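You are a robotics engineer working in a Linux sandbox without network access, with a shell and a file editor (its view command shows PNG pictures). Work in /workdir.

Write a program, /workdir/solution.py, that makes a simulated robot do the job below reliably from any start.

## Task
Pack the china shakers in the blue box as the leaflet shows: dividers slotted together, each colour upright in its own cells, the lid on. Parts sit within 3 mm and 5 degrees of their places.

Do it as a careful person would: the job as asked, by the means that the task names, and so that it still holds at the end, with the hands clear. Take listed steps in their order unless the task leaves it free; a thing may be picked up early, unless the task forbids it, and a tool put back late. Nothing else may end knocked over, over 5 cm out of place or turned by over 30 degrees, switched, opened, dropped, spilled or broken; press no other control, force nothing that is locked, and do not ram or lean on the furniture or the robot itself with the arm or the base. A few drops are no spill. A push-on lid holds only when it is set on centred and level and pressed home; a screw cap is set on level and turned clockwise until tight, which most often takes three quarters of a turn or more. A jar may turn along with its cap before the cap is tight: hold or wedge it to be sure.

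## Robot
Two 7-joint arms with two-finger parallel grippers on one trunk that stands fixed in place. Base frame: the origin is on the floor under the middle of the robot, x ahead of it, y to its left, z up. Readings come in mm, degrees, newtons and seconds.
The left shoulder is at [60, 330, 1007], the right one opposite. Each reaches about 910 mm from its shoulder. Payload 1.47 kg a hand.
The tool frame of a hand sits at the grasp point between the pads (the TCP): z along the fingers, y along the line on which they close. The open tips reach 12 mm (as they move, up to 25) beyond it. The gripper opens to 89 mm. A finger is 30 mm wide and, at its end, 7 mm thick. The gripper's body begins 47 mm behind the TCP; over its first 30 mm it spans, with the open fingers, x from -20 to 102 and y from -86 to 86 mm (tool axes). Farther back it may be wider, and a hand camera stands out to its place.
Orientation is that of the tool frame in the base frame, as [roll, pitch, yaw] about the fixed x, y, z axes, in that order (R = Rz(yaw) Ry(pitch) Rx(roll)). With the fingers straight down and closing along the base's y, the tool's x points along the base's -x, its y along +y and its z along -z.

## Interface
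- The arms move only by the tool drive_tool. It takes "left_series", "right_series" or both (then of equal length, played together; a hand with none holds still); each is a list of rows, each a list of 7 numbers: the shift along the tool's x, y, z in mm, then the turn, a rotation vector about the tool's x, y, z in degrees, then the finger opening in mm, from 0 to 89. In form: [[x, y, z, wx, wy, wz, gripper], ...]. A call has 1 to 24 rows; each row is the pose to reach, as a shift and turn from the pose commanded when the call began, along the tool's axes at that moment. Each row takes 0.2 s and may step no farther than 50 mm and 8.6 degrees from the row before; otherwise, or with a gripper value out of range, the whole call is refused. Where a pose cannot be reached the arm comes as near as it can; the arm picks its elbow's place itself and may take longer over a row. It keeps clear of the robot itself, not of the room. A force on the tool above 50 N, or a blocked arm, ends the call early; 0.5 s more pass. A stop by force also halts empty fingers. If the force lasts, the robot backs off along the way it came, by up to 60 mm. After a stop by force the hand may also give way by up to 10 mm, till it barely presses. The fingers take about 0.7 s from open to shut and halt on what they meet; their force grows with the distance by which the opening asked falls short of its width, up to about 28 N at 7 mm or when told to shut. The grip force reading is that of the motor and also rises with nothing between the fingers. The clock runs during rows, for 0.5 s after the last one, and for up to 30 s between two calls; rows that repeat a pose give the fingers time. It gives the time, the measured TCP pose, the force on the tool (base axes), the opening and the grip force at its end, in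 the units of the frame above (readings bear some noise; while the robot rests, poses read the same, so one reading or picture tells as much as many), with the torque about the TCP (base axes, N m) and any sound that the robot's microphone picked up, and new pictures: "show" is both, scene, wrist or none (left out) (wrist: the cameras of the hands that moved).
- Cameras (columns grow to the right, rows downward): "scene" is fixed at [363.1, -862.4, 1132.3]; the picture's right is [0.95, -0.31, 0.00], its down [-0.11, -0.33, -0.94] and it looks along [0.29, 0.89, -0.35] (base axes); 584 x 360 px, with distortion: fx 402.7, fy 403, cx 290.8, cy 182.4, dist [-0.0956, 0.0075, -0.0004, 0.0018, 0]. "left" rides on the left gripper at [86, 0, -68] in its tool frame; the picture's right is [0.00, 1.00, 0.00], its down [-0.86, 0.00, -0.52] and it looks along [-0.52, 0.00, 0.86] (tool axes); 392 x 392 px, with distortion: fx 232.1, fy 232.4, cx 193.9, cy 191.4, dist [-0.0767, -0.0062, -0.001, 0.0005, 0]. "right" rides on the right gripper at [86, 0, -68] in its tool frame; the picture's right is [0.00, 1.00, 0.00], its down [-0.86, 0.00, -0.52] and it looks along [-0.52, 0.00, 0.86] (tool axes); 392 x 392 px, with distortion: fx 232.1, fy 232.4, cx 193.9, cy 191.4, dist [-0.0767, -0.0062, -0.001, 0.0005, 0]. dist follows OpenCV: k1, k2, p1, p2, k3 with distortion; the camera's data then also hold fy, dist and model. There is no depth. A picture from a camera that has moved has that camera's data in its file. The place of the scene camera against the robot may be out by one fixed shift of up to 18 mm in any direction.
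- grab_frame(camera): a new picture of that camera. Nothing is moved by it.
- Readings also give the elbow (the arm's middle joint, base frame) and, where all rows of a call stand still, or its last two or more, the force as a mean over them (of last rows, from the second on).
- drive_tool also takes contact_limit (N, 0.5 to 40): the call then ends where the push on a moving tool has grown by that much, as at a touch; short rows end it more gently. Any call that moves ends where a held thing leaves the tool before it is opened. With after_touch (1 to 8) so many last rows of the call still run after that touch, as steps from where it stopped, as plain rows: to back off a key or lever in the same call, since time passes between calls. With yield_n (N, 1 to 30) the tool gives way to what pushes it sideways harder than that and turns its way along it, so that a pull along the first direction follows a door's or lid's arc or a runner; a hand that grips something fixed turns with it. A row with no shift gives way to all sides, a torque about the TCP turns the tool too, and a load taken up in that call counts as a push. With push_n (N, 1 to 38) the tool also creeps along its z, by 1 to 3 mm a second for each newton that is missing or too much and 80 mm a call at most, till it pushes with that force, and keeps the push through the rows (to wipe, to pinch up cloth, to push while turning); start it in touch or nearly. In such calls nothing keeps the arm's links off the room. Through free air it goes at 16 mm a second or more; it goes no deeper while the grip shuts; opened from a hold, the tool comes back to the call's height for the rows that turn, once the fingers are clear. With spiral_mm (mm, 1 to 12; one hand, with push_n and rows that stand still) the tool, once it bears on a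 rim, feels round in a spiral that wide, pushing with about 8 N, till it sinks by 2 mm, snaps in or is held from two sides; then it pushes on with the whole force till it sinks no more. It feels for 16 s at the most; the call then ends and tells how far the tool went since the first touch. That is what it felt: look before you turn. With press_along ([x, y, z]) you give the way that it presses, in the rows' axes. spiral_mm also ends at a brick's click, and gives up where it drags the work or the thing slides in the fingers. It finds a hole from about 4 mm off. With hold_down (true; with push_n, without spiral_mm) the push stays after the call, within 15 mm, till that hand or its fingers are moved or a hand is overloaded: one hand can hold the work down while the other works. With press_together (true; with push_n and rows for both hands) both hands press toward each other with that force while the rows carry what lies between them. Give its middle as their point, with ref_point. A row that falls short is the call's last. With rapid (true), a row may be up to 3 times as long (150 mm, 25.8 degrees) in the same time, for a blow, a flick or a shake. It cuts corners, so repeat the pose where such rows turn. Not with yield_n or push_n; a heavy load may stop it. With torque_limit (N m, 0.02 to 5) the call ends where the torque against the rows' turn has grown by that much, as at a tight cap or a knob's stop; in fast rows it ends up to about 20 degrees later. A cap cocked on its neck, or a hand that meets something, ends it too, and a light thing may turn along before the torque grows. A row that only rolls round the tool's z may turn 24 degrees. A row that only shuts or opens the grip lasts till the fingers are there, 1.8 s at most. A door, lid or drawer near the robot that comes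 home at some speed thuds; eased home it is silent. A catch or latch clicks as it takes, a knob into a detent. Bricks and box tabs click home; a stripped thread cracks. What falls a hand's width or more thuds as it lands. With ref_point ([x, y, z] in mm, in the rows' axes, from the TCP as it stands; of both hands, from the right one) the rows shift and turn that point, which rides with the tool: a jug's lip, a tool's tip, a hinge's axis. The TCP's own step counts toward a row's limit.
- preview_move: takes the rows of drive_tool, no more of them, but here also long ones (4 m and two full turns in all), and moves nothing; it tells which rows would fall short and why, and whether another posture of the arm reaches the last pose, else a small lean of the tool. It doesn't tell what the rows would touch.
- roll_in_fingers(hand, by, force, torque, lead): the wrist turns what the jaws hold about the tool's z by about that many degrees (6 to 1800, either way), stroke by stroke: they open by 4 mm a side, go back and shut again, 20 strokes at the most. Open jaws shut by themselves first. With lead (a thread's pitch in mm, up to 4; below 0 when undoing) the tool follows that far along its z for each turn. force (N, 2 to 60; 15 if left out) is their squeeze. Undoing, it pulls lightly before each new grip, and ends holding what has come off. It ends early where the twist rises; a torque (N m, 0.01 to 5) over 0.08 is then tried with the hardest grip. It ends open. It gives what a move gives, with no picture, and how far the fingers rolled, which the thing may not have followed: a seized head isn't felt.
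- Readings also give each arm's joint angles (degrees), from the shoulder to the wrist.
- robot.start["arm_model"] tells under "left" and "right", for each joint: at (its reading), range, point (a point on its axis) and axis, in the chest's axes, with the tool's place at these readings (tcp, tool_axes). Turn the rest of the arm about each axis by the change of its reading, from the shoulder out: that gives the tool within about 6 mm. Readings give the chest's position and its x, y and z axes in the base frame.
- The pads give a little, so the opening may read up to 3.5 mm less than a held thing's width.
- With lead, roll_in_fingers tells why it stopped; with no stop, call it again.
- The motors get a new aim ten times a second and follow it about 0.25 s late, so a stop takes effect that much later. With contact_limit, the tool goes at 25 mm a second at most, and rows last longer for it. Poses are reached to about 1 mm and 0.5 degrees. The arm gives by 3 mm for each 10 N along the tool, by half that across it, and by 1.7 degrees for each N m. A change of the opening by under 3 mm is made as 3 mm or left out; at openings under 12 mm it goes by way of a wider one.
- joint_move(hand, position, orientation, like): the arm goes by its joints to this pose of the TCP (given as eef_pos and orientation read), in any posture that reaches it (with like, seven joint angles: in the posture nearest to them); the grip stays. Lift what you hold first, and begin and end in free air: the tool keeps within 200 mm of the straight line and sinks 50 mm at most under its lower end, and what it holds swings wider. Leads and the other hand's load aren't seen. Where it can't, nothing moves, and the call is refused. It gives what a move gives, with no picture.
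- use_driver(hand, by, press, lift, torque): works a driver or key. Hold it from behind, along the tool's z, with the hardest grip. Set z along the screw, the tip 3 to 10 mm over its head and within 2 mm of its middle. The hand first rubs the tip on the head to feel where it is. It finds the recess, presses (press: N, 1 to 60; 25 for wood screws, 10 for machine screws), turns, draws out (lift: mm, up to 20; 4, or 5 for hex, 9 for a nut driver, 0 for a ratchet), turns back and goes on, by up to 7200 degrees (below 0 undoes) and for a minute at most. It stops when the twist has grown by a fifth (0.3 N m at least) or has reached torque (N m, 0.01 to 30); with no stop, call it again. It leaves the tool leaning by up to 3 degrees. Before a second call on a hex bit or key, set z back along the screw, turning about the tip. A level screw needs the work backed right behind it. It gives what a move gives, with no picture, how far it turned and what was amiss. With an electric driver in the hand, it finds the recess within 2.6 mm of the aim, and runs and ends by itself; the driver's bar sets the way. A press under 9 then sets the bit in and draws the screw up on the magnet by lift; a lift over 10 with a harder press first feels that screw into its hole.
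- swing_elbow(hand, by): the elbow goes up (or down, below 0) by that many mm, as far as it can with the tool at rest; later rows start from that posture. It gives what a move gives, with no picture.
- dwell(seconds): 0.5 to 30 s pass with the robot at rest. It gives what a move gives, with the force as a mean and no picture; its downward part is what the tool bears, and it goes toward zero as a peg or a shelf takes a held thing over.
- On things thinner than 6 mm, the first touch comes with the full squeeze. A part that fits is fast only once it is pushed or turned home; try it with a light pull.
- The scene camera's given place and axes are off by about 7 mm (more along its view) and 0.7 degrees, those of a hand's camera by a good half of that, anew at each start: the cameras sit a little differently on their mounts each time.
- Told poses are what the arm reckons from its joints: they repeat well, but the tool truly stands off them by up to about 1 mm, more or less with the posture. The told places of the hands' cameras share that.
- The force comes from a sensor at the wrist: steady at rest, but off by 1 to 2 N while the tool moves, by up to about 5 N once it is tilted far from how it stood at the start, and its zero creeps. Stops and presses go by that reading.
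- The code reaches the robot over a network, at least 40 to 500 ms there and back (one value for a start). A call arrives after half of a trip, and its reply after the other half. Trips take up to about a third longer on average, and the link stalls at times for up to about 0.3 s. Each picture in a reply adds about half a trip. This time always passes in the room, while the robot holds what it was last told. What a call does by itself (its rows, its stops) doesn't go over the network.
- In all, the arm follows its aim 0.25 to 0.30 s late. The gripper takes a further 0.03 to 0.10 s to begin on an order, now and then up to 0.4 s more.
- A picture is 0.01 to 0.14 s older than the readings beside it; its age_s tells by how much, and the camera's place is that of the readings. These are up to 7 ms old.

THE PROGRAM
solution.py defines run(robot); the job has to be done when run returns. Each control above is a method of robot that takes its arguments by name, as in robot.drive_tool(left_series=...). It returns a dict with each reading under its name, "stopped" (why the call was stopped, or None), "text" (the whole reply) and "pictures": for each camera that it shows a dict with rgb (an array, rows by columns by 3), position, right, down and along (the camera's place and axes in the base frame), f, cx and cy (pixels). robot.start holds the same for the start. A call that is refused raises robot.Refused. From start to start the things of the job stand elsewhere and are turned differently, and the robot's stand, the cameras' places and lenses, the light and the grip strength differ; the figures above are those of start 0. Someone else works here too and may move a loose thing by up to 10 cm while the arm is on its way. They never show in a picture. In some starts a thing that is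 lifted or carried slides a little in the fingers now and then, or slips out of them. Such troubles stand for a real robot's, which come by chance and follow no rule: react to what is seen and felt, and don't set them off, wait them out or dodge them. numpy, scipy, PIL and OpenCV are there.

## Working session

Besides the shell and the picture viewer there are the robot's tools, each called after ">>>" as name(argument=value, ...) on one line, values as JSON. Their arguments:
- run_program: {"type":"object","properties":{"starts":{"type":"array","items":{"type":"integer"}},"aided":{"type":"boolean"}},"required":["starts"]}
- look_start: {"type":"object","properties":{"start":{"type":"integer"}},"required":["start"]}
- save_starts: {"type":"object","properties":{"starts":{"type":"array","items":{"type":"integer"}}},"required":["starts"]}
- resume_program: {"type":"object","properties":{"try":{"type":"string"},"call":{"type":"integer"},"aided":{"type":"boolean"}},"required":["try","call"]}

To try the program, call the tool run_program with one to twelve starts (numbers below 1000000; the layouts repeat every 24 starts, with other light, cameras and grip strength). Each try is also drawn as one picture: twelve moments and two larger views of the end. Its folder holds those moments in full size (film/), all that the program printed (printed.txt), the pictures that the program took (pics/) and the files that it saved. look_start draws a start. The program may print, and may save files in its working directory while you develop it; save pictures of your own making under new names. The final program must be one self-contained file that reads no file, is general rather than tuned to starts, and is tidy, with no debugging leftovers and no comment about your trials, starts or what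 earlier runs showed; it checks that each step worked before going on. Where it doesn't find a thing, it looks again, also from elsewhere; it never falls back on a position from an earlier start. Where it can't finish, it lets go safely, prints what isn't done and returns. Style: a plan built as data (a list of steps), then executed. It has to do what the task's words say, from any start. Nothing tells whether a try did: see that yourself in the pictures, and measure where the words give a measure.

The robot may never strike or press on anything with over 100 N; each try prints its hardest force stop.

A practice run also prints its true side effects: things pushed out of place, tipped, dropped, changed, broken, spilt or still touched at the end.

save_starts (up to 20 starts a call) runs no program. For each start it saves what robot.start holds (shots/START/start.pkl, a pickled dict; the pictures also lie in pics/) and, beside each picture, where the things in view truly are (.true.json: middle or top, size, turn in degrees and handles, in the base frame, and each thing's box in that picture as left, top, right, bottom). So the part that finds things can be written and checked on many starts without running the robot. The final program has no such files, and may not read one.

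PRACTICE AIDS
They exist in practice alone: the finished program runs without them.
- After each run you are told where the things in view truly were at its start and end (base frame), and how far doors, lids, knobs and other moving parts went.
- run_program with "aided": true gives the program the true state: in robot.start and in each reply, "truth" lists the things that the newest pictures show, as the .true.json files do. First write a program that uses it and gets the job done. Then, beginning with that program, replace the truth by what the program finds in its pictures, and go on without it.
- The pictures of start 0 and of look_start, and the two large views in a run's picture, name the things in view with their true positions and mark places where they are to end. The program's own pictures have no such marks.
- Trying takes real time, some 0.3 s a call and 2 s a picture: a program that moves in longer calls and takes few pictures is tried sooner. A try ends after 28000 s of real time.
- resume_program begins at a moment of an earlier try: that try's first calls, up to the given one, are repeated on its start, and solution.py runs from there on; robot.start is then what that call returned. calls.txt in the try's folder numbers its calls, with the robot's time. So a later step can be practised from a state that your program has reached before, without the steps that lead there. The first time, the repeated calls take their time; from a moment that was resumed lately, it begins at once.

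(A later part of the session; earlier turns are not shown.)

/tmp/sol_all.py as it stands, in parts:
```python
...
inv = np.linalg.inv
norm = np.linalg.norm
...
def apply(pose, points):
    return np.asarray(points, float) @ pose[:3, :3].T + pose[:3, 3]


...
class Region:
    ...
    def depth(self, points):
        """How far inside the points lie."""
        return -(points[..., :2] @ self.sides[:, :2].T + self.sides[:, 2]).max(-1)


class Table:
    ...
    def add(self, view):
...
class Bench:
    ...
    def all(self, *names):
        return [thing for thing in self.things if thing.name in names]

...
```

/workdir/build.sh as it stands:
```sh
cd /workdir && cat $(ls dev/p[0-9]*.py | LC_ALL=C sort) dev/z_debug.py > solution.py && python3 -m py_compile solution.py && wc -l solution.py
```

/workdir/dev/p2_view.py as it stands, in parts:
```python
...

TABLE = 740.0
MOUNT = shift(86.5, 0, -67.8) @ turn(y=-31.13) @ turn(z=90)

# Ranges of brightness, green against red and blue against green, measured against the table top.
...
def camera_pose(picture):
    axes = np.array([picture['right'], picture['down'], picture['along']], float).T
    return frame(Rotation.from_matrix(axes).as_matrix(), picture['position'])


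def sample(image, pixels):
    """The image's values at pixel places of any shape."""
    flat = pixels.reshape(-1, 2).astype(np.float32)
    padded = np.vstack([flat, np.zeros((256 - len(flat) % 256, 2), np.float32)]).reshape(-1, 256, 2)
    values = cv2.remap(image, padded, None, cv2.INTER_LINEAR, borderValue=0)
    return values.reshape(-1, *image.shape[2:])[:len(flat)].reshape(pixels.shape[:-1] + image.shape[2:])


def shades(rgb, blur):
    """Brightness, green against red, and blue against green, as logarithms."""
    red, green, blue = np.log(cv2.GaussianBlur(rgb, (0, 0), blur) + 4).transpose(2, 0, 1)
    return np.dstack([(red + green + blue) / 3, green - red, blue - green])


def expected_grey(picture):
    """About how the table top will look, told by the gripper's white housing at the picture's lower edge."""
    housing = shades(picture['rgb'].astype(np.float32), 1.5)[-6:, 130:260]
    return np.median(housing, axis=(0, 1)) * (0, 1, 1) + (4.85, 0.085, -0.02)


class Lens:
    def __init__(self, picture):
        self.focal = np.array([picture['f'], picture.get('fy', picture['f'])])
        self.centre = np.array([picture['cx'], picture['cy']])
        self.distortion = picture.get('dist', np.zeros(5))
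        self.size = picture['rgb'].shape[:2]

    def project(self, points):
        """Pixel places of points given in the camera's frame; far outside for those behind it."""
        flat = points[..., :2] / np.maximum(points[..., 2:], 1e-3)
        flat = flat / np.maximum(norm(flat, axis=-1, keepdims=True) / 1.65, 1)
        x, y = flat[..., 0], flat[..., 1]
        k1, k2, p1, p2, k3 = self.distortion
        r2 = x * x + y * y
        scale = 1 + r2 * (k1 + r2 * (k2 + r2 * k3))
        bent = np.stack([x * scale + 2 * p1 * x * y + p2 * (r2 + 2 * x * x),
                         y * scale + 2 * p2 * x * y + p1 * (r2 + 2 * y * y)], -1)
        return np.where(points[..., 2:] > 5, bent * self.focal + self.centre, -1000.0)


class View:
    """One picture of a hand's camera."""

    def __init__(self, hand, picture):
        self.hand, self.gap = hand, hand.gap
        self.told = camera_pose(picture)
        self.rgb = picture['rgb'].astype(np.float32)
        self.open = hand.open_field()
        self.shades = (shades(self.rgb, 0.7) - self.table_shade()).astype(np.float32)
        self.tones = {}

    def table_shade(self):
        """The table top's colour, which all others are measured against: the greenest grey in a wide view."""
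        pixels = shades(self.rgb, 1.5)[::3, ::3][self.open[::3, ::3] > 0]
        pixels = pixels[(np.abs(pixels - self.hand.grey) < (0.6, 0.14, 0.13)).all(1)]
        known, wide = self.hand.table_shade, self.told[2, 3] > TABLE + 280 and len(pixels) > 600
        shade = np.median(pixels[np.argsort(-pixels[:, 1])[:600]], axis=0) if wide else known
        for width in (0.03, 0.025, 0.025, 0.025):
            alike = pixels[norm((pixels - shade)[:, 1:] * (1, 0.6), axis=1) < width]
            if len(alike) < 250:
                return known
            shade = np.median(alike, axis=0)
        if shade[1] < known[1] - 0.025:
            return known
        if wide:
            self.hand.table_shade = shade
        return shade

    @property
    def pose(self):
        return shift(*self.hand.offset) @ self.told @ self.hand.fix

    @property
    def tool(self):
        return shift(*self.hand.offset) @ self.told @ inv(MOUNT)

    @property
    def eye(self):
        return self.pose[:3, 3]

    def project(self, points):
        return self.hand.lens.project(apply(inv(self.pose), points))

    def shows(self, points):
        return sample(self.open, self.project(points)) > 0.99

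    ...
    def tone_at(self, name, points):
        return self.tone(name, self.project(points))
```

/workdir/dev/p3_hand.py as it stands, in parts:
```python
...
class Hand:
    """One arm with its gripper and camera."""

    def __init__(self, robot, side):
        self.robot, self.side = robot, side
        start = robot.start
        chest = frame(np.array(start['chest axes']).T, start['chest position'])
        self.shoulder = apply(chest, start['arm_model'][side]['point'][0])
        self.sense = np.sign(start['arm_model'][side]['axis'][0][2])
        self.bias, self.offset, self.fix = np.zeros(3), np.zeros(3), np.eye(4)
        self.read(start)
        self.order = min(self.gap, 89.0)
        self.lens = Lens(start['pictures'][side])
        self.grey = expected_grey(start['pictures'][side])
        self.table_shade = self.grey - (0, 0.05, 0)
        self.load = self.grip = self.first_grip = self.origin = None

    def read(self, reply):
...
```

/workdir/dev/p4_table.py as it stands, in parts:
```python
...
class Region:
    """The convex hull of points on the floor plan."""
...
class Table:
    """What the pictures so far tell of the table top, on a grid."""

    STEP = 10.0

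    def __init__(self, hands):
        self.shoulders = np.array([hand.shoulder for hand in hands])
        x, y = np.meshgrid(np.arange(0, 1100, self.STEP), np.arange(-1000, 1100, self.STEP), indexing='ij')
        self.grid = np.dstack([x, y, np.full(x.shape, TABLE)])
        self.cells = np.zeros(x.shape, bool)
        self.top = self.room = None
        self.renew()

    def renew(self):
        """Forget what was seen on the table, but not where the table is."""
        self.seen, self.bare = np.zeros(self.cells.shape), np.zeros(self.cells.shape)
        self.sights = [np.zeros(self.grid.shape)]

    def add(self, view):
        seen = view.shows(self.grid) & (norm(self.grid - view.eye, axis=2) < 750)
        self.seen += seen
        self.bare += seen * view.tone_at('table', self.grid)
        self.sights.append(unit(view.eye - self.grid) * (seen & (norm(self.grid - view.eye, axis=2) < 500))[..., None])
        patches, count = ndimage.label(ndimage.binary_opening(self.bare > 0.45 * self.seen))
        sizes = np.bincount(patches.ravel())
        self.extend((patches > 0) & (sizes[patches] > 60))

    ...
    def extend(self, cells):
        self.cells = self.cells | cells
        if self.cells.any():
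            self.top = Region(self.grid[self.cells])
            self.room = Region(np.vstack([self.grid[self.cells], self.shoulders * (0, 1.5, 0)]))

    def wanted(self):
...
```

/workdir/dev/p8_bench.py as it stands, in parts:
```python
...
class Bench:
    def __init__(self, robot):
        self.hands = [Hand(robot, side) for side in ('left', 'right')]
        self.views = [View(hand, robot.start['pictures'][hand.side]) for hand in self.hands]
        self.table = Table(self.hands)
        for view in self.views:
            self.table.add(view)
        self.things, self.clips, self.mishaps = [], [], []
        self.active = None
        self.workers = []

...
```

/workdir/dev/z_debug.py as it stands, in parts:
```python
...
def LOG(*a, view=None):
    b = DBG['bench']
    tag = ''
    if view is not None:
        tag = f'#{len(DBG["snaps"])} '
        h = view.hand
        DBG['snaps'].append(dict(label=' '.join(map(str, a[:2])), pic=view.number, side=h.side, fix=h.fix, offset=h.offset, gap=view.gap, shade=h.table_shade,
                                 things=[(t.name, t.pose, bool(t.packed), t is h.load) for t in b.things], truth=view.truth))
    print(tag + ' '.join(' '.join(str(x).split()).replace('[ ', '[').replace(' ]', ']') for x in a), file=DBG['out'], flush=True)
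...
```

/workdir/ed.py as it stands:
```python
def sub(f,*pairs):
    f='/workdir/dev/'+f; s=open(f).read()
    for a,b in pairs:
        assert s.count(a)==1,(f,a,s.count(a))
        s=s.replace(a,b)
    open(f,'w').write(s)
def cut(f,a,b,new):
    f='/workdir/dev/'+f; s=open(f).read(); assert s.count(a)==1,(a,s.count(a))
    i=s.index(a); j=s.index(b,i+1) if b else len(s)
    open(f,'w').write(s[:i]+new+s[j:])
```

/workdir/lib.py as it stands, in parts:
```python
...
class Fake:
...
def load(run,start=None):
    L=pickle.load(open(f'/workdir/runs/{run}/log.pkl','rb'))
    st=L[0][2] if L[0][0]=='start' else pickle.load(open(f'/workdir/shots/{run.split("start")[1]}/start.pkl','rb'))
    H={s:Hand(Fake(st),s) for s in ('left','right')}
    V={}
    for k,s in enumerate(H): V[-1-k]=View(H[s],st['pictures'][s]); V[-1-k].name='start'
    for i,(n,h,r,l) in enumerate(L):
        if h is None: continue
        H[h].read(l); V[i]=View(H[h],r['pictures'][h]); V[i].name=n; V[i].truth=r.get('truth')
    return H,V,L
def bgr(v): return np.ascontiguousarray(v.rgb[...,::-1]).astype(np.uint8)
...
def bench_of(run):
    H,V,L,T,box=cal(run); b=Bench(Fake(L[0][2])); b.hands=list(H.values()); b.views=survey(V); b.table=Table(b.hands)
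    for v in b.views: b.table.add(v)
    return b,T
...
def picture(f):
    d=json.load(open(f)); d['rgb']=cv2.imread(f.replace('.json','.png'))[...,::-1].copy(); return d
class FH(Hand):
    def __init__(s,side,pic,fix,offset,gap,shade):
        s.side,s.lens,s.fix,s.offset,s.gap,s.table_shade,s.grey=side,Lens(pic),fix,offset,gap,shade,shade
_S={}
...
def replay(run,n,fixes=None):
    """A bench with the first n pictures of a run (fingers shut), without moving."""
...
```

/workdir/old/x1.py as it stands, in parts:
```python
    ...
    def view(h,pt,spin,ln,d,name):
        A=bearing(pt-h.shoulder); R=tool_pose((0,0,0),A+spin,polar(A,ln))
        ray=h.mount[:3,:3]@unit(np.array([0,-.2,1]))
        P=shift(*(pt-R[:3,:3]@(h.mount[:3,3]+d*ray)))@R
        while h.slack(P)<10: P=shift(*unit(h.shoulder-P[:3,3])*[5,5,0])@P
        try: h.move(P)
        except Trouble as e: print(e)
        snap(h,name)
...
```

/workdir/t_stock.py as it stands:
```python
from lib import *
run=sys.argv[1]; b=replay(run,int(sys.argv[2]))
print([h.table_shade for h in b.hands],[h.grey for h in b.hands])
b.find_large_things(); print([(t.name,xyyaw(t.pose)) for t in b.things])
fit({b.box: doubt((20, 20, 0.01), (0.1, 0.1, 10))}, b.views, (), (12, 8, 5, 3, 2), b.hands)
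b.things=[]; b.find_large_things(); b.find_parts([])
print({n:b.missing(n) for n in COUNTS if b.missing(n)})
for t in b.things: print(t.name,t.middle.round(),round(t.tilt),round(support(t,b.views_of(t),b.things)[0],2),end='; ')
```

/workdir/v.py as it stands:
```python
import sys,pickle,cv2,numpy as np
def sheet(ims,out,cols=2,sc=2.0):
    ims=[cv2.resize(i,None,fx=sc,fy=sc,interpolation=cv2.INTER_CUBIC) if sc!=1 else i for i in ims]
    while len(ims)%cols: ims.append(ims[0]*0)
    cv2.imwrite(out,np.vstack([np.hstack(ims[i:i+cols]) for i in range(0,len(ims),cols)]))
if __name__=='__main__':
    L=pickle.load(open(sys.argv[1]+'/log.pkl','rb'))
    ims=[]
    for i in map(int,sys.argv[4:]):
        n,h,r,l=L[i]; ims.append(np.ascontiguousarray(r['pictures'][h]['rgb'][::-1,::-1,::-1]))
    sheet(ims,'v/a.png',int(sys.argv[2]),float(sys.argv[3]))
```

View /workdir/v/a.png

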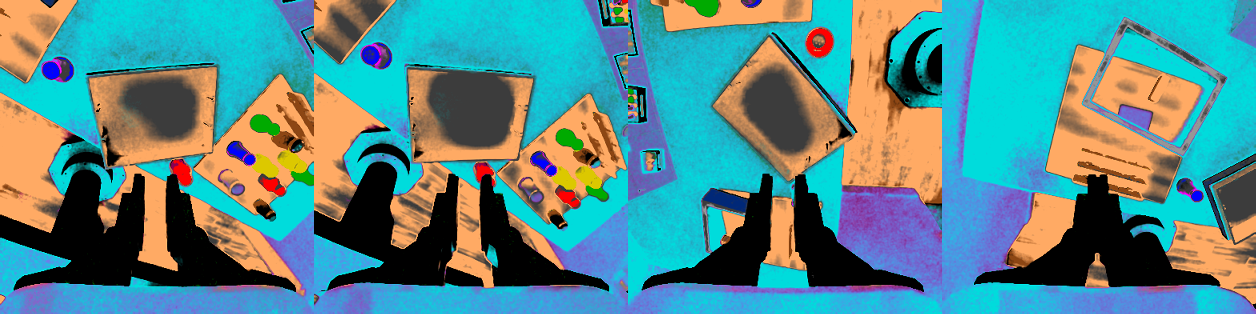

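```bash
cd /workdir && export OMP_NUM_THREADS=1 OPENBLAS_NUM_THREADS=1; python3 - <<'E'
from ed import *
cut('p2_view.py','    def table_shade(self):','    @property\n    def pose','''    def table_shade(self):
        """The table top's colour, which all others are measured against: the greenest grey in most wide views."""
        expected, votes = self.hand.grey, self.hand.grey_votes
        pixels = shades(self.rgb, 1.5)[::3, ::3][self.open[::3, ::3] > 0]
        pixels = pixels[(np.abs(pixels - expected) < (0.6, 0.14, 0.12)).all(1)]
        if self.told[2, 3] > TABLE + 280 and len(pixels) > 600:
            vote = nearest_shade(pixels, np.median(pixels[np.argsort(-pixels[:, 1])[:600]], axis=0))
            if vote is not None and vote[1] > expected[1] - 0.075:
                votes.append(vote)
        agreed = min(votes or [expected], key=lambda vote: hue_gap(np.array([expected, *votes]), vote).clip(0, 0.08).sum())
        shade = nearest_shade(pixels, agreed)
        return shade if shade is not None and hue_gap(shade, agreed) < 0.03 else agreed

''')
sub('p2_view.py',("def expected_grey(picture):",'''def hue_gap(a, b):
    return norm((a - b)[..., 1:] * (1, 0.6), axis=-1)


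def nearest_shade(pixels, shade):
    """The shade near this one that many of the pixels have, if there is one."""
    for width in (0.03, 0.025, 0.025, 0.025):
        alike = pixels[hue_gap(pixels, shade) < width]
        if len(alike) < 250:
            return None
        shade = np.median(alike, axis=0)
    return shade


def expected_grey(picture):'''))
sub('p3_hand.py',("        self.grey = expected_grey(start['pictures'][side])\n        self.table_shade = self.grey - (0, 0.05, 0)\n","        self.grey, self.grey_votes = expected_grey(start['pictures'][side]), []\n"))
sub('z_debug.py',("shade=h.table_shade","shade=np.median(h.grey_votes or [h.grey], axis=0)"))
s=open('lib.py').read().replace("s.gap,s.table_shade,s.grey=side,Lens(pic),fix,offset,gap,shade,shade","s.gap,s.grey_votes,s.grey=side,Lens(pic),fix,offset,gap,[np.array(shade)]*3,np.array(shade)"); open('lib.py','w').write(s)
s=open('t_stock.py').read().replace("[h.table_shade for h in b.hands],",""); open('t_stock.py','w').write(s)
E
cat > t_wb2.py <<'E'
from lib import *
import os
out=[]
for d in sorted(glob.glob('runs/01[0-9]_start*')+glob.glob('runs/02[0-9]_start*')):
    run=d.split('/')[1]; n=int(run.split('start')[1])
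    if not os.path.exists(f'shots/{n%24}/start.pkl'): continue
    try: b=replay(run,20)
    except Exception as e: print(run,'ERR',str(e)[:50]); continue
    for h in b.hands:
        vs=[v for v in b.views if v.hand is h]
        tb=np.array([np.median((shades(v.rgb,.7)-v.shades).reshape(-1,3)[:5],0) for v in vs])
        m=np.median(tb,0); dev=hue_gap(tb,m); bad=(hue_gap(np.array(h.grey_votes or [m]),m)>.04).sum()
        out.append((*(m-h.grey),dev.max(),dev[0]))
        if dev.max()>.035 or bad>1: print(run,h.side,m-h.grey,dev.round(2),bad,len(h.grey_votes))
R=np.array(out); np.set_printoptions(precision=3); print(len(R))
for f in (np.mean,np.std,np.min,np.max): print(f(R,axis=0))
E
python3 t_wb2.py
```

```text
016_start74 right [0.09 0.05 0.08] [0.04 0.05 0.04 0.05] 4 4
017_start74 right [0.03 0.1  0.08] [0.1 0.1 0.  0.  0. ] 2 5
90
[ 0.059  0.002 -0.003  0.009  0.006]
[0.106 0.025 0.034 0.012 0.011]
[-0.174 -0.044 -0.071  0.     0.   ]
[0.279 0.099 0.079 0.105 0.096]
```

```bash
cd /workdir && export OMP_NUM_THREADS=1 OPENBLAS_NUM_THREADS=1; python3 - <<'E'
from lib import *
ims=[]
for run in ('017_start74','016_start74'):
    b=replay(run,24); h=b.hands[1]; print(h.grey,np.array(h.grey_votes).round(2).tolist(),[v.hand.side[0] for v in b.views])
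    m=np.zeros(b.table.cells.shape+(3,),np.uint8); m[b.table.top.depth(b.table.grid)>0]=(90,90,90); m[b.table.cells]=(0,255,0)
    ims.append(cv2.resize(m[::-1,::-1],(392,392*110//210),interpolation=0)); ims[-1]=np.vstack([ims[-1],np.zeros((392-ims[-1].shape[0],392,3),np.uint8)])
    ims+=[bgr(v) for v in b.views if v.hand is h][:3]
sheet(ims,'v/a.png',4,.7)
E
```

```text
[ 4.85 -0.04 -0.14] [[4.960000038146973, -0.03999999910593033, -0.05000000074505806], [4.900000095367432, 0.05000000074505806, -0.05999999865889549], [4.71999979019165, 0.05999999865889549, -0.05999999865889549], [4.880000114440918, 0.05000000074505806, -0.05999999865889549], [5.039999961853027, -0.03999999910593033, -0.05000000074505806], [4.860000133514404, 0.05000000074505806, -0.05999999865889549], [4.889999866485596, 0.05000000074505806, -0.05999999865889549]] ['l', 'r', 'l', 'l', 'l', 'l', 'l', 'l', 'l', 'r', 'r', 'r', 'l', 'l', 'l', 'l', 'l', 'l', 'l', 'l', 'l', 'r', 'r', 'r', 'l', 'l']
[ 4.85 -0.04 -0.14] [[4.960000038146973, -0.03999999910593033, -0.05000000074505806], [4.949999809265137, 0.05000000074505806, -0.05999999865889549], [4.929999828338623, 0.05000000074505806, -0.05999999865889549], [4.889999866485596, 0.05000000074505806, -0.05999999865889549], [5.179999828338623, -0.03999999910593033, -0.05000000074505806], [4.940000057220459, 0.05000000074505806, -0.05999999865889549]] ['l', 'r', 'l', 'l', 'l', 'l', 'l', 'l', 'r', 'r', 'r', 'l', 'l', 'l', 'l', 'l', 'l', 'l', 'l', 'l', 'l', 'l', 'l', 'r', 'r', 'l']
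```

View /workdir/v/a.png

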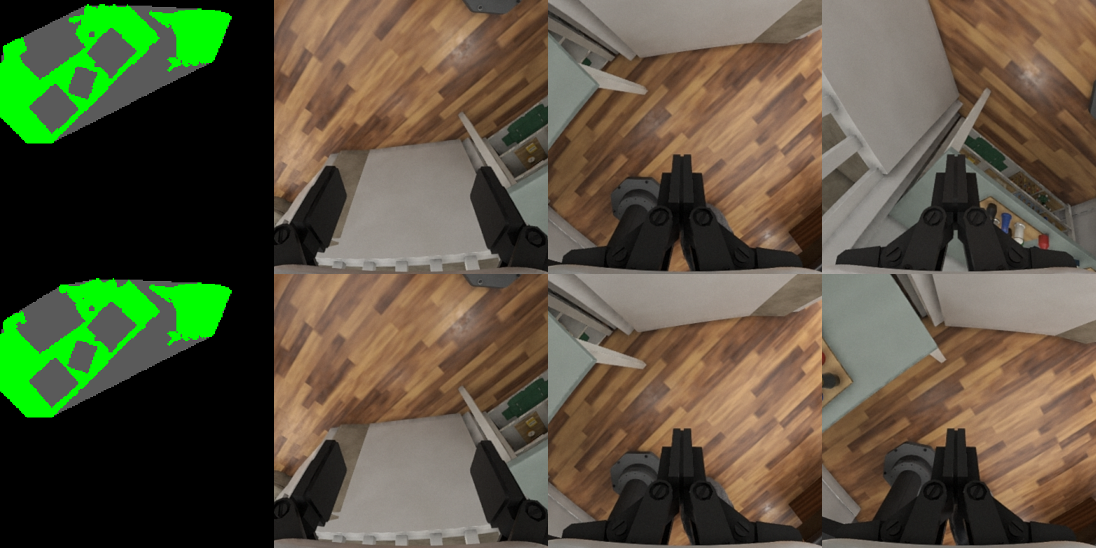

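```bash
cd /workdir && export OMP_NUM_THREADS=1 OPENBLAS_NUM_THREADS=1; cat > t_scene.py <<'E'
from lib import *
import os
x,y=np.meshgrid(np.arange(0,1100,10.),np.arange(-1000,1100,10.),indexing='ij'); grid=np.dstack([x,y,0*x+740])
ims=[]; seen_=set(); out=[]
for d in sorted(glob.glob('runs/01[0-9]_start*'),reverse=True)+sorted(glob.glob('shots/*')):
    n=int(d.split('start')[-1]) if 'start' in d else int(d.split('/')[-1])
    if n in seen_ or not os.path.exists(d+'/pics/000_scene.json'): continue
    seen_.add(n); p=picture(d+'/pics/000_scene.json'); sh=shades(p['rgb'].astype(np.float32),1.5)
    px=Lens(p).project(apply(inv(camera_pose(p)),grid)); c=sample(sh,px); ok=(c[...,0]>4)&(np.abs(c[...,1:])<.4).all(-1)
    P=c[ok]; s=nearest_shade(P,np.median(P[np.argsort(-P[:,1])[:1000]],0))
    bare=ok&(hue_gap(c,s)<.035)&(np.abs(c[...,0]-s[0])<.5)
    out.append((n,ok.sum(),bare.sum(),*s))
    a=p['rgb'][...,::-1].copy()
    for u,v in px[bare][::3]: a[int(min(v,a.shape[0]-1)),int(min(u,a.shape[1]-1))]=(255,0,255)
    if n%24 not in [k for k,_ in ims]: ims.append((n%24,cv2.resize(a,(256,158),interpolation=cv2.INTER_AREA)))
R=np.array(out); print(len(R),R.min(0),R.max(0))
sheet([a for _,a in sorted(ims,key=lambda t:t[0])],'v/a.png',5,1)
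E
python3 t_scene.py
```

```text
53 [   0.   9223.   2530.      4.32   -0.07   -0.14] [   74.   20302.    4448.       4.9      0.14     0.06]
```

View /workdir/v/a.png

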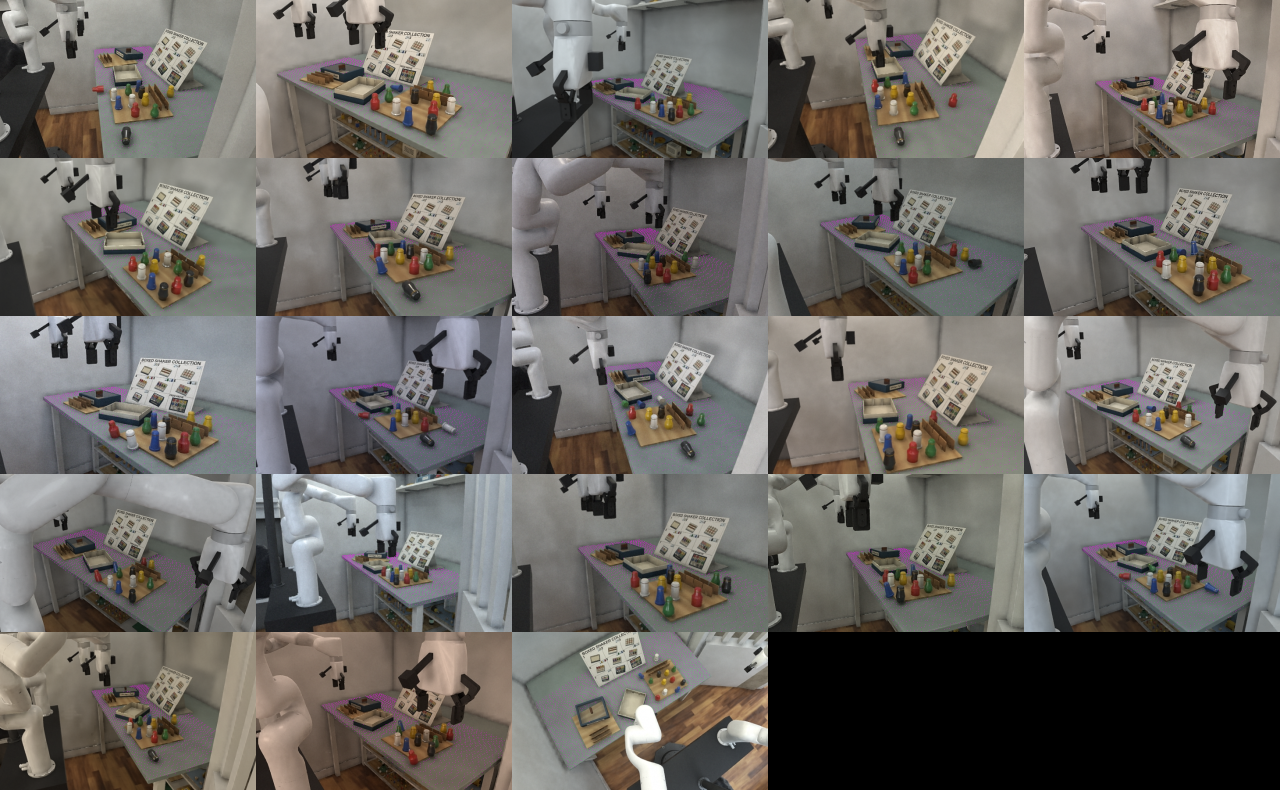

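```bash
cd /workdir && export OMP_NUM_THREADS=1 OPENBLAS_NUM_THREADS=1; python3 - <<'E'
from ed import *
cut('p2_view.py','    def table_shade(self):','    @property\n    def pose','')
cut('p2_view.py','def hue_gap(a, b):','class Lens:','''def hue_gap(a, b):
    return norm((a - b)[..., 1:] * (1, 0.6), axis=-1)


def nearest_shade(pixels, shade):
    """The shade near this one that many of the pixels have."""
    for width in (0.03, 0.025, 0.025, 0.025):
        alike = pixels[(hue_gap(pixels, shade) < width) & (np.abs(pixels[:, 0] - shade[0]) < 0.6)]
        if len(alike) > 250:
            shade = np.median(alike, axis=0)
    return shade


''')
sub('p2_view.py',
("TABLE = 740.0\n","TABLE = 740.0\nGRID = np.dstack(np.broadcast_arrays(*np.mgrid[0:1100:10, -1000:1100:10], TABLE))\n"),
("class View:\n",'''def bare_spots(picture):
    """Spots of GRID at which the scene camera sees the bare table top: the greenest grey in the room."""
    pixels = Lens(picture).project(apply(inv(camera_pose(picture)), GRID))
    colours = sample(shades(picture['rgb'].astype(np.float32), 1.5), pixels)
    greys = colours[(colours[..., 0] > 3.6) & (np.abs(colours[..., 1:]) < 0.5).all(-1)]
    shade = nearest_shade(greys, np.median(greys[np.argsort(-greys[:, 1])[:1000]], axis=0))
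    return GRID[ndimage.binary_erosion((hue_gap(colours, shade) < 0.035) & (np.abs(colours - shade)[..., 0] < 0.5))]


class Balance:
    """How the table top looks to one camera; all other colours are measured against that."""

    def __init__(self, spots):
        self.spots, self.votes = spots, []

    def table_shade(self, view):
        picture = shades(view.rgb, 1.5)
        colours = sample(picture, view.project(self.spots[view.shows(self.spots)]))[::4]
        if len(colours) > 60 and view.eye[2] > TABLE + 200:
            alike = hue_gap(colours[:, None], colours) < 0.025
            self.votes.append(np.median(colours[alike[alike.sum(1).argmax()]], axis=0))
        agreed = np.median(self.votes or [(4.85, 0.06, -0.05)], axis=0)
        shade = nearest_shade(picture[::3, ::3][view.open[::3, ::3] > 0], agreed)
        return shade if hue_gap(shade, agreed) < 0.03 else agreed


class View:
'''),
("- self.table_shade())","- hand.balance.table_shade(self))"))
sub('p3_hand.py',("def __init__(self, robot, side):\n        self.robot, self.side = robot, side\n","def __init__(self, robot, side, balance):\n        self.robot, self.side, self.balance = robot, side, balance\n"),
("        self.grey, self.grey_votes = expected_grey(start['pictures'][side]), []\n",""))
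sub('p4_table.py',
('''    STEP = 10.0

    def __init__(self, hands):
        self.shoulders = np.array([hand.shoulder for hand in hands])
        x, y = np.meshgrid(np.arange(0, 1100, self.STEP), np.arange(-1000, 1100, self.STEP), indexing='ij')
        self.grid = np.dstack([x, y, np.full(x.shape, TABLE)])
        self.cells = np.zeros(x.shape, bool)
        self.top = self.room = None
        self.renew()
''','''    def __init__(self, hands, spots):
        self.shoulders = np.array([hand.shoulder for hand in hands])
        self.cells = np.zeros(GRID.shape[:2], bool)
        self.span(spots)
        self.renew()

    def span(self, points):
        """Note the table's extent, and the room in which the hands may move: over it and towards the robot."""
        self.top, self.room = Region(points), Region(np.vstack([points, self.shoulders * (0, 1.5, 0)]))
'''),
("seen * view.tone_at('table', self.grid)","seen * view.tone_at('table', self.grid) * bool(view.hand.balance.votes)"),
('''        if self.cells.any():
            self.top = Region(self.grid[self.cells])
            self.room = Region(np.vstack([self.grid[self.cells], self.shoulders * (0, 1.5, 0)]))
''','''        if self.cells.any():
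            self.span(self.grid[self.cells])
'''),
('"""What the pictures so far tell of the table top, on a grid."""','"""What the pictures so far tell of the table top, at the spots of GRID."""'))
sub('p8_bench.py',("        self.hands = [Hand(robot, side) for side in ('left', 'right')]\n","        spots = bare_spots(robot.start['pictures']['scene'])\n        self.hands = [Hand(robot, side, Balance(spots)) for side in ('left', 'right')]\n"),
("Table(self.hands)","Table(self.hands, spots)"))
import re,glob
for f in glob.glob('dev/p*.py'):
    s=open(f).read(); s=re.sub(r'(self\.table|bench\.table|self)\.grid',r'GRID',s); open(f,'w').write(s)
sub('z_debug.py',("shade=np.median(h.grey_votes or [h.grey], axis=0)","shade=np.median(h.balance.votes or [(4.85, 0.06, -0.05)], axis=0)"))
s=open('lib.py').read()
s=s.replace("s.gap,s.grey_votes,s.grey=side,Lens(pic),fix,offset,gap,[np.array(shade)]*3,np.array(shade)","s.gap,s.balance=side,Lens(pic),fix,offset,gap,Balance(GRID[0,:0]); s.balance.votes=[np.array(shade)]")
s=s.replace("b.table.grid","GRID").replace("H={s:Hand(Fake(st),s) for","sp=bare_spots(st['pictures']['scene']); H={s:Hand(Fake(st),s,Balance(sp)) for").replace("Table(b.hands)","Table(b.hands,b.hands[0].balance.spots)")
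open('lib.py','w').write(s)
s=open('t_stock.py').read().replace("print([h.grey for h in b.hands])\n",""); open('t_stock.py','w').write(s)
E
cat > t_wb2.py <<'E'
from lib import *
import os
out=[]; ims={}
for d in sorted(glob.glob('runs/01[0-9]_start*')+glob.glob('runs/02[0-9]_start*')):
    run=d.split('/')[1]; n=int(run.split('start')[1])
    if not os.path.exists(f'shots/{n%24}/start.pkl'): continue
    b=replay(run,20)
    m=np.zeros(b.table.cells.shape+(3,),np.uint8); m[b.table.top.depth(GRID)>0]=(90,90,90); m[b.table.cells]=(0,255,0); m=m[::-1,::-1].copy(); cv2.putText(m,str(n),(2,105),0,.4,(255,255,255)); ims[n%24]=m
    for h in b.hands:
        vs=[v for v in b.views if v.hand is h]; V=np.array(h.balance.votes)
        tb=np.array([np.median((shades(v.rgb,.7)-v.shades).reshape(-1,3)[:5],0) for v in vs])
        m=np.median(tb,0); dev=hue_gap(tb,m); bad=(hue_gap(V,m)>.03).sum() if len(V) else -1
        out.append((*m,dev.max(),dev[0],len(V)/len(vs)))
        if dev.max()>.03 or bad: print(run,h.side,m,dev.round(2),bad,len(V))
R=np.array(out); np.set_printoptions(precision=3); print(len(R))
for f in (np.mean,np.std,np.min,np.max): print(f(R,axis=0))
sheet([ims[k] for k in sorted(ims)],'v/a.png',6,1)
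E
python3 t_wb2.py
```

```text
Traceback (most recent call last):
  File "/workdir/t_wb2.py", line 7, in <module>
    b=replay(run,20)
  File "/workdir/lib.py", line 167, in replay
    b=Bench(Fake(st))
  File "/tmp/sol_all.py", line 1131, in __init__
    self.table = Table(self.hands, spots)
                 ~~~~~^^^^^^^^^^^^^^^^^^^
  File "/tmp/sol_all.py", line 646, in __init__
    self.span(spots)
    ~~~~~~~~~^^^^^^^
  File "/tmp/sol_all.py", line 651, in span
    self.top, self.room = Region(points), Region(np.vstack([points, self.shoulders * (0, 1.5, 0)]))
                          ~~~~~~^^^^^^^^
  File "/tmp/sol_all.py", line 633, in __init__
    self.sides = ConvexHull(points[:, :2]).equations
                 ~~~~~~~~~~^^^^^^^^^^^^^^^
  File "scipy/spatial/_qhull.pyx", line 2492, in scipy.spatial._qhull.ConvexHull.__init__
  File "scipy/spatial/_qhull.pyx", line 280, in scipy.spatial._qhull._Qhull.__init__
ValueError: No points given
```

```bash
cd /workdir && export OMP_NUM_THREADS=1 OPENBLAS_NUM_THREADS=1; python3 - <<'E'
from lib import *
import os
for d in sorted(glob.glob('runs/01[0-9]_start*'))[:40]:
    f=d+'/pics/000_scene.json'
    if not os.path.exists(f): continue
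    p=picture(f); n=len(bare_spots(p))
    px=Lens(p).project(apply(inv(camera_pose(p)),GRID)); c=sample(shades(p['rgb'].astype(np.float32),1.5),px)
    g=c[(c[...,0]>3.6)&(np.abs(c[...,1:])<.5).all(-1)]; o=np.argsort(-g[:,1])
    print(d[5:],n,np.median(g[o[:1000]],0),np.median(g[o[:2500]],0)) if n<1800 else print(n,end=' ')
E
```

```text
1986 2106 2605 2454 3714 2570 2240 2303 2376 2358 010_start34 0 [4.17 0.18 0.13] [4.86 0.09 0.  ]
2482 2454 2391 012_start49 1 [4.37 0.1  0.  ] [ 4.86  0.06 -0.06]
2175 2830 013_start49 1 [4.37 0.1  0.  ] [ 4.86  0.06 -0.06]
2821 2175 2434 2829 2653 014_start49 1 [4.37 0.1  0.  ] [ 4.86  0.06 -0.06]
2821 2433 2831 2821 2177 2434 2501 1922 016_start62 19 [4.42 0.11 0.02] [ 4.89  0.08 -0.03]
3202 016_start74 3 [4.17 0.16 0.05] [ 4.66  0.11 -0.03]
2501 017_start62 18 [4.42 0.11 0.02] [ 4.89  0.08 -0.03]
3202 2267 2181 
```

```bash
cd /workdir && export OMP_NUM_THREADS=1 OPENBLAS_NUM_THREADS=1; python3 - <<'E'
from ed import *
sub('p2_view.py',
("the greenest grey in the room.","the greenest of the common greys."),
("""    greys = colours[(colours[..., 0] > 3.6) & (np.abs(colours[..., 1:]) < 0.5).all(-1)]
    shade = nearest_shade(greys, np.median(greys[np.argsort(-greys[:, 1])[:1000]], axis=0))
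""","""    greys = colours[(colours[..., 0] > 3.8) & (np.abs(colours[..., 1:]) < 0.5).all(-1)]
    common = [grey for grey in greys[::10] if (hue_gap(greys, grey) < 0.025).sum() > 1000]
    shade = nearest_shade(greys, max(common, key=lambda grey: grey[1]))
"""))
E
python3 - <<'E'
from lib import *
import os
N={}
for d in sorted(glob.glob('runs/0*_start*')+glob.glob('shots/*')):
    f=d+'/pics/000_scene.json'
    if os.path.exists(f): N[d]=len(bare_spots(picture(f)))
print(len(N),sorted(N.values())[:5],sorted(N.values())[-5:])
E
python3 t_wb2.py
```

```text
78 [19, 891, 1882, 1922, 1986] [3245, 3471, 3623, 3696, 3714]
013_start50 left [ 4.85  0.03 -0.06] [0. 0. 0. 0. 0. 0. 0. 0. 0. 0. 0. 0. 0. 0. 0. 0. 0. 0. 0.] 2 19
014_start50 left [ 4.86  0.03 -0.06] [0. 0. 0. 0. 0. 0. 0. 0. 0. 0. 0. 0. 0. 0. 0. 0. 0. 0. 0. 0. 0.] 1 20
015_start50 left [ 4.85  0.03 -0.06] [0. 0. 0. 0. 0. 0. 0. 0. 0. 0. 0. 0. 0. 0. 0. 0. 0. 0. 0. 0. 0.] 3 21
016_start74 left [ 4.89  0.06 -0.08] [0. 0. 0. 0. 0. 0. 0. 0. 0. 0. 0. 0. 0. 0. 0. 0. 0. 0.] 1 18
017_start68 right [ 4.9   0.09 -0.03] [0.01 0.   0.01 0.   0.   0.   0.   0.01 0.  ] 1 9
017_start74 left [ 4.89  0.06 -0.08] [0. 0. 0. 0. 0. 0. 0. 0. 0. 0. 0. 0. 0. 0. 0. 0. 0.] 1 17
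90
[ 4.909  0.059 -0.061  0.007  0.004  0.939]
[0.107 0.044 0.032 0.004 0.003 0.109]
[ 4.676 -0.128 -0.137  0.     0.     0.4  ]
[5.129 0.134 0.024 0.015 0.012 1.   ]
```

```bash
cd /workdir && export OMP_NUM_THREADS=1 OPENBLAS_NUM_THREADS=1; cp v/a.png v/b.png; python3 - <<'E'
from lib import *
import os
ims=[]
for d in sorted(glob.glob('runs/0*_start*')+glob.glob('shots/*')):
    f=d+'/pics/000_scene.json'
    if os.path.exists(f):
        p=picture(f); n=len(bare_spots(p))
        if n<1000:
            px=Lens(p).project(apply(inv(camera_pose(p)),GRID)); c=sample(shades(p['rgb'].astype(np.float32),1.5),px)
            g=c[(c[...,0]>3.8)&(np.abs(c[...,1:])<.5).all(-1)]
            cm=[(x,(hue_gap(g,x)<.025).sum()) for x in g[::10]]; cm=[x for x in cm if x[1]>1000]; s=max(cm,key=lambda x:x[0][1]); print(d,n,s,nearest_shade(g,s[0]))
            ims.append(cv2.resize(p['rgb'][...,::-1],(420,260)))
b=cv2.imread('v/b.png'); t=np.hstack(ims); t=np.hstack([t,np.zeros((260,b.shape[1]-t.shape[1],3),np.uint8)]); cv2.imwrite('v/a.png',np.vstack([t,b]))
E
```

```text
runs/002_start1 891 (array([ 4.59,  0.05, -0.04], dtype=float32), np.int64(1017)) [ 4.67  0.03 -0.03]
shots/21 19 (array([ 3.94,  0.06, -0.05], dtype=float32), np.int64(1153)) [ 3.94  0.06 -0.05]
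```

View /workdir/v/a.png

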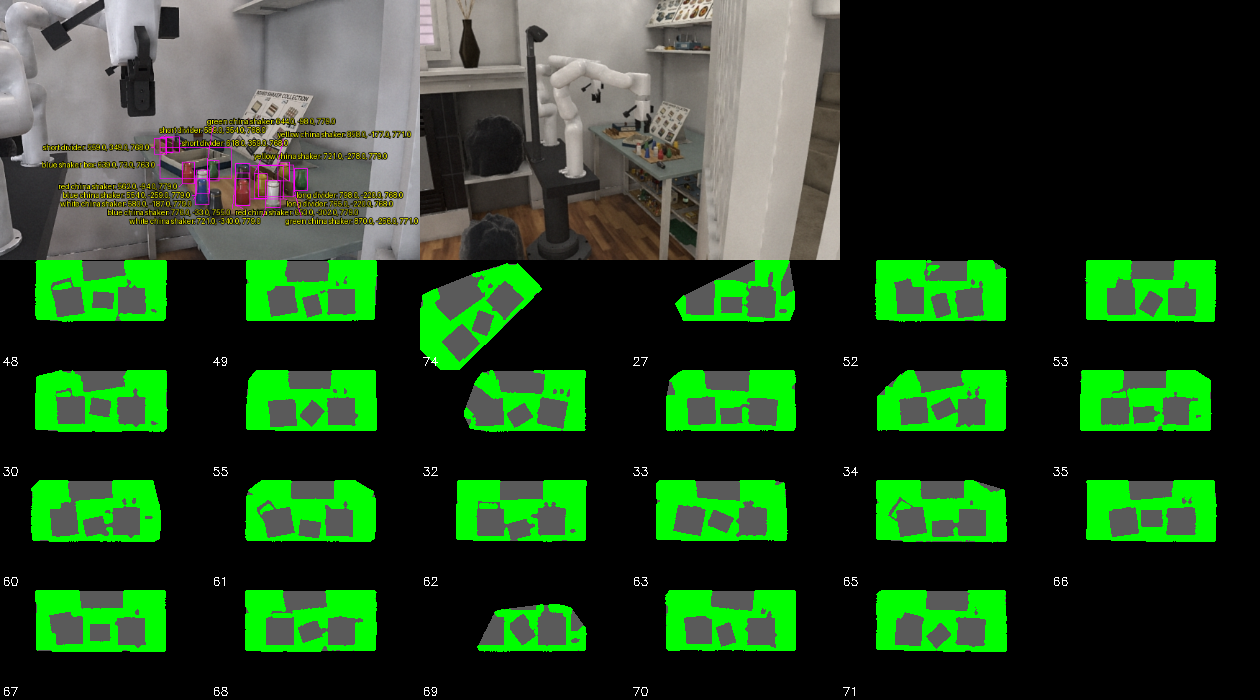

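```bash
cd /workdir && export OMP_NUM_THREADS=1 OPENBLAS_NUM_THREADS=1; python3 - <<'E'
from ed import *
cut('p2_view.py','def hue_gap(a, b):','class Lens:','''def alike(colours, shade, width):
    """Which colours have this shade's hue, and roughly its brightness."""
    return (norm((colours - shade)[..., 1:] * (1, 0.6), axis=-1) < width) & (np.abs(colours - shade)[..., 0] < 15 * width)


def nearest_shade(colours, shade):
    """The shade near this one that many of the colours have."""
    for width in (0.04, 0.03, 0.025, 0.025):
        near = colours[alike(colours, shade, width)]
        shade = np.median(near, axis=0) if len(near) > 250 else shade
    return shade


''')
cut('p2_view.py','    common = [grey','class Balance:','''    counts = np.array([alike(greys, grey, 0.025).sum() for grey in greys[::10]])
    common = greys[::10][counts >= min(800, counts.max())]
    return GRID[ndimage.binary_erosion(alike(colours, nearest_shade(greys, common[common[:, 1].argmax()]), 0.035))]


''')
sub('p2_view.py',
("""            alike = hue_gap(colours[:, None], colours) < 0.025
            self.votes.append(np.median(colours[alike[alike.sum(1).argmax()]], axis=0))
""","""            pairs = alike(colours[:, None], colours, 0.025)
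            self.votes.append(np.median(colours[pairs[pairs.sum(1).argmax()]], axis=0))
"""),
("return shade if hue_gap(shade, agreed) < 0.03 else agreed","return shade if alike(shade, agreed, 0.035) else agreed"))
s=open('lib.py').read()+"\ndef hue_gap(a, b): return norm((a - b)[..., 1:] * (1, 0.6), axis=-1)\n"; open('lib.py','w').write(s)
E
python3 - <<'E'
from lib import *
import os
N={}
for d in sorted(glob.glob('runs/0*_start*')+glob.glob('shots/*')):
    f=d+'/pics/000_scene.json'
    if os.path.exists(f): N[d]=len(bare_spots(picture(f)))
print(len(N),sorted(N.values())[:5],sorted(N.values())[-5:],N['shots/21'])
for k in range(24):
    if k==16: continue
    b=Bench(Fake(pickle.load(open(f'shots/{k}/start.pkl','rb')))); print(k,[len(h.balance.votes) for h in b.hands],b.table.cells.sum(),end='; ')
E
python3 t_wb2.py | cut -c1-150 | tail -12
```

```text
78 [891, 1885, 1923, 1987, 1995] [3246, 3476, 3625, 3696, 3715] 1995
0 [1, 1] 2283; 1 [1, 1] 1789; 2 [1, 1] 2081; 3 [1, 1] 1957; 4 [1, 1] 2263; 5 [1, 1] 2601; 6 [1, 1] 1988; 7 [1, 1] 2041; 8 [1, 1] 2032; 9 [1, 1] 2108; 10 [1, 1] 2088; 11 [1, 1] 2423; 12 [1, 1] 1984; 13 [1, 1] 2008; 14 [1, 1] 1824; 15 [1, 1] 2296; 17 [1, 1] 2202; 18 [1, 1] 1928; 19 [1, 1] 2270; 20 [1, 1] 1979; 21 [1, 1] 2060; 22 [1, 1] 1875; 23 [1, 1] 1921; 013_start50 left [ 4.86  0.03 -0.06] [0. 0. 0. 0. 0. 0. 0. 0. 0. 0. 0. 0. 0. 0. 0. 0. 0. 0. 0.] 2 19
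014_start50 left [ 4.86  0.03 -0.06] [0. 0. 0. 0. 0. 0. 0. 0. 0. 0. 0. 0. 0. 0. 0. 0. 0. 0. 0. 0. 0.] 1 20
015_start50 left [ 4.86  0.03 -0.06] [0. 0. 0. 0. 0. 0. 0. 0. 0. 0. 0. 0. 0. 0. 0. 0. 0. 0. 0. 0. 0.] 3 21
016_start74 left [ 4.89  0.06 -0.08] [0. 0. 0. 0. 0. 0. 0. 0. 0. 0. 0. 0. 0. 0. 0. 0. 0. 0.] 1 18
017_start68 right [ 4.91  0.09 -0.03] [0.01 0.   0.01 0.   0.   0.   0.01 0.01 0.  ] 1 9
017_start74 left [ 4.89  0.06 -0.08] [0. 0. 0. 0. 0. 0. 0. 0. 0. 0. 0. 0. 0. 0. 0. 0. 0.] 1 17
90
[ 4.91   0.059 -0.061  0.007  0.004  0.939]
[0.107 0.044 0.032 0.004 0.003 0.109]
[ 4.676 -0.128 -0.137  0.     0.     0.4  ]
[5.131 0.134 0.024 0.016 0.012 1.   ]
```

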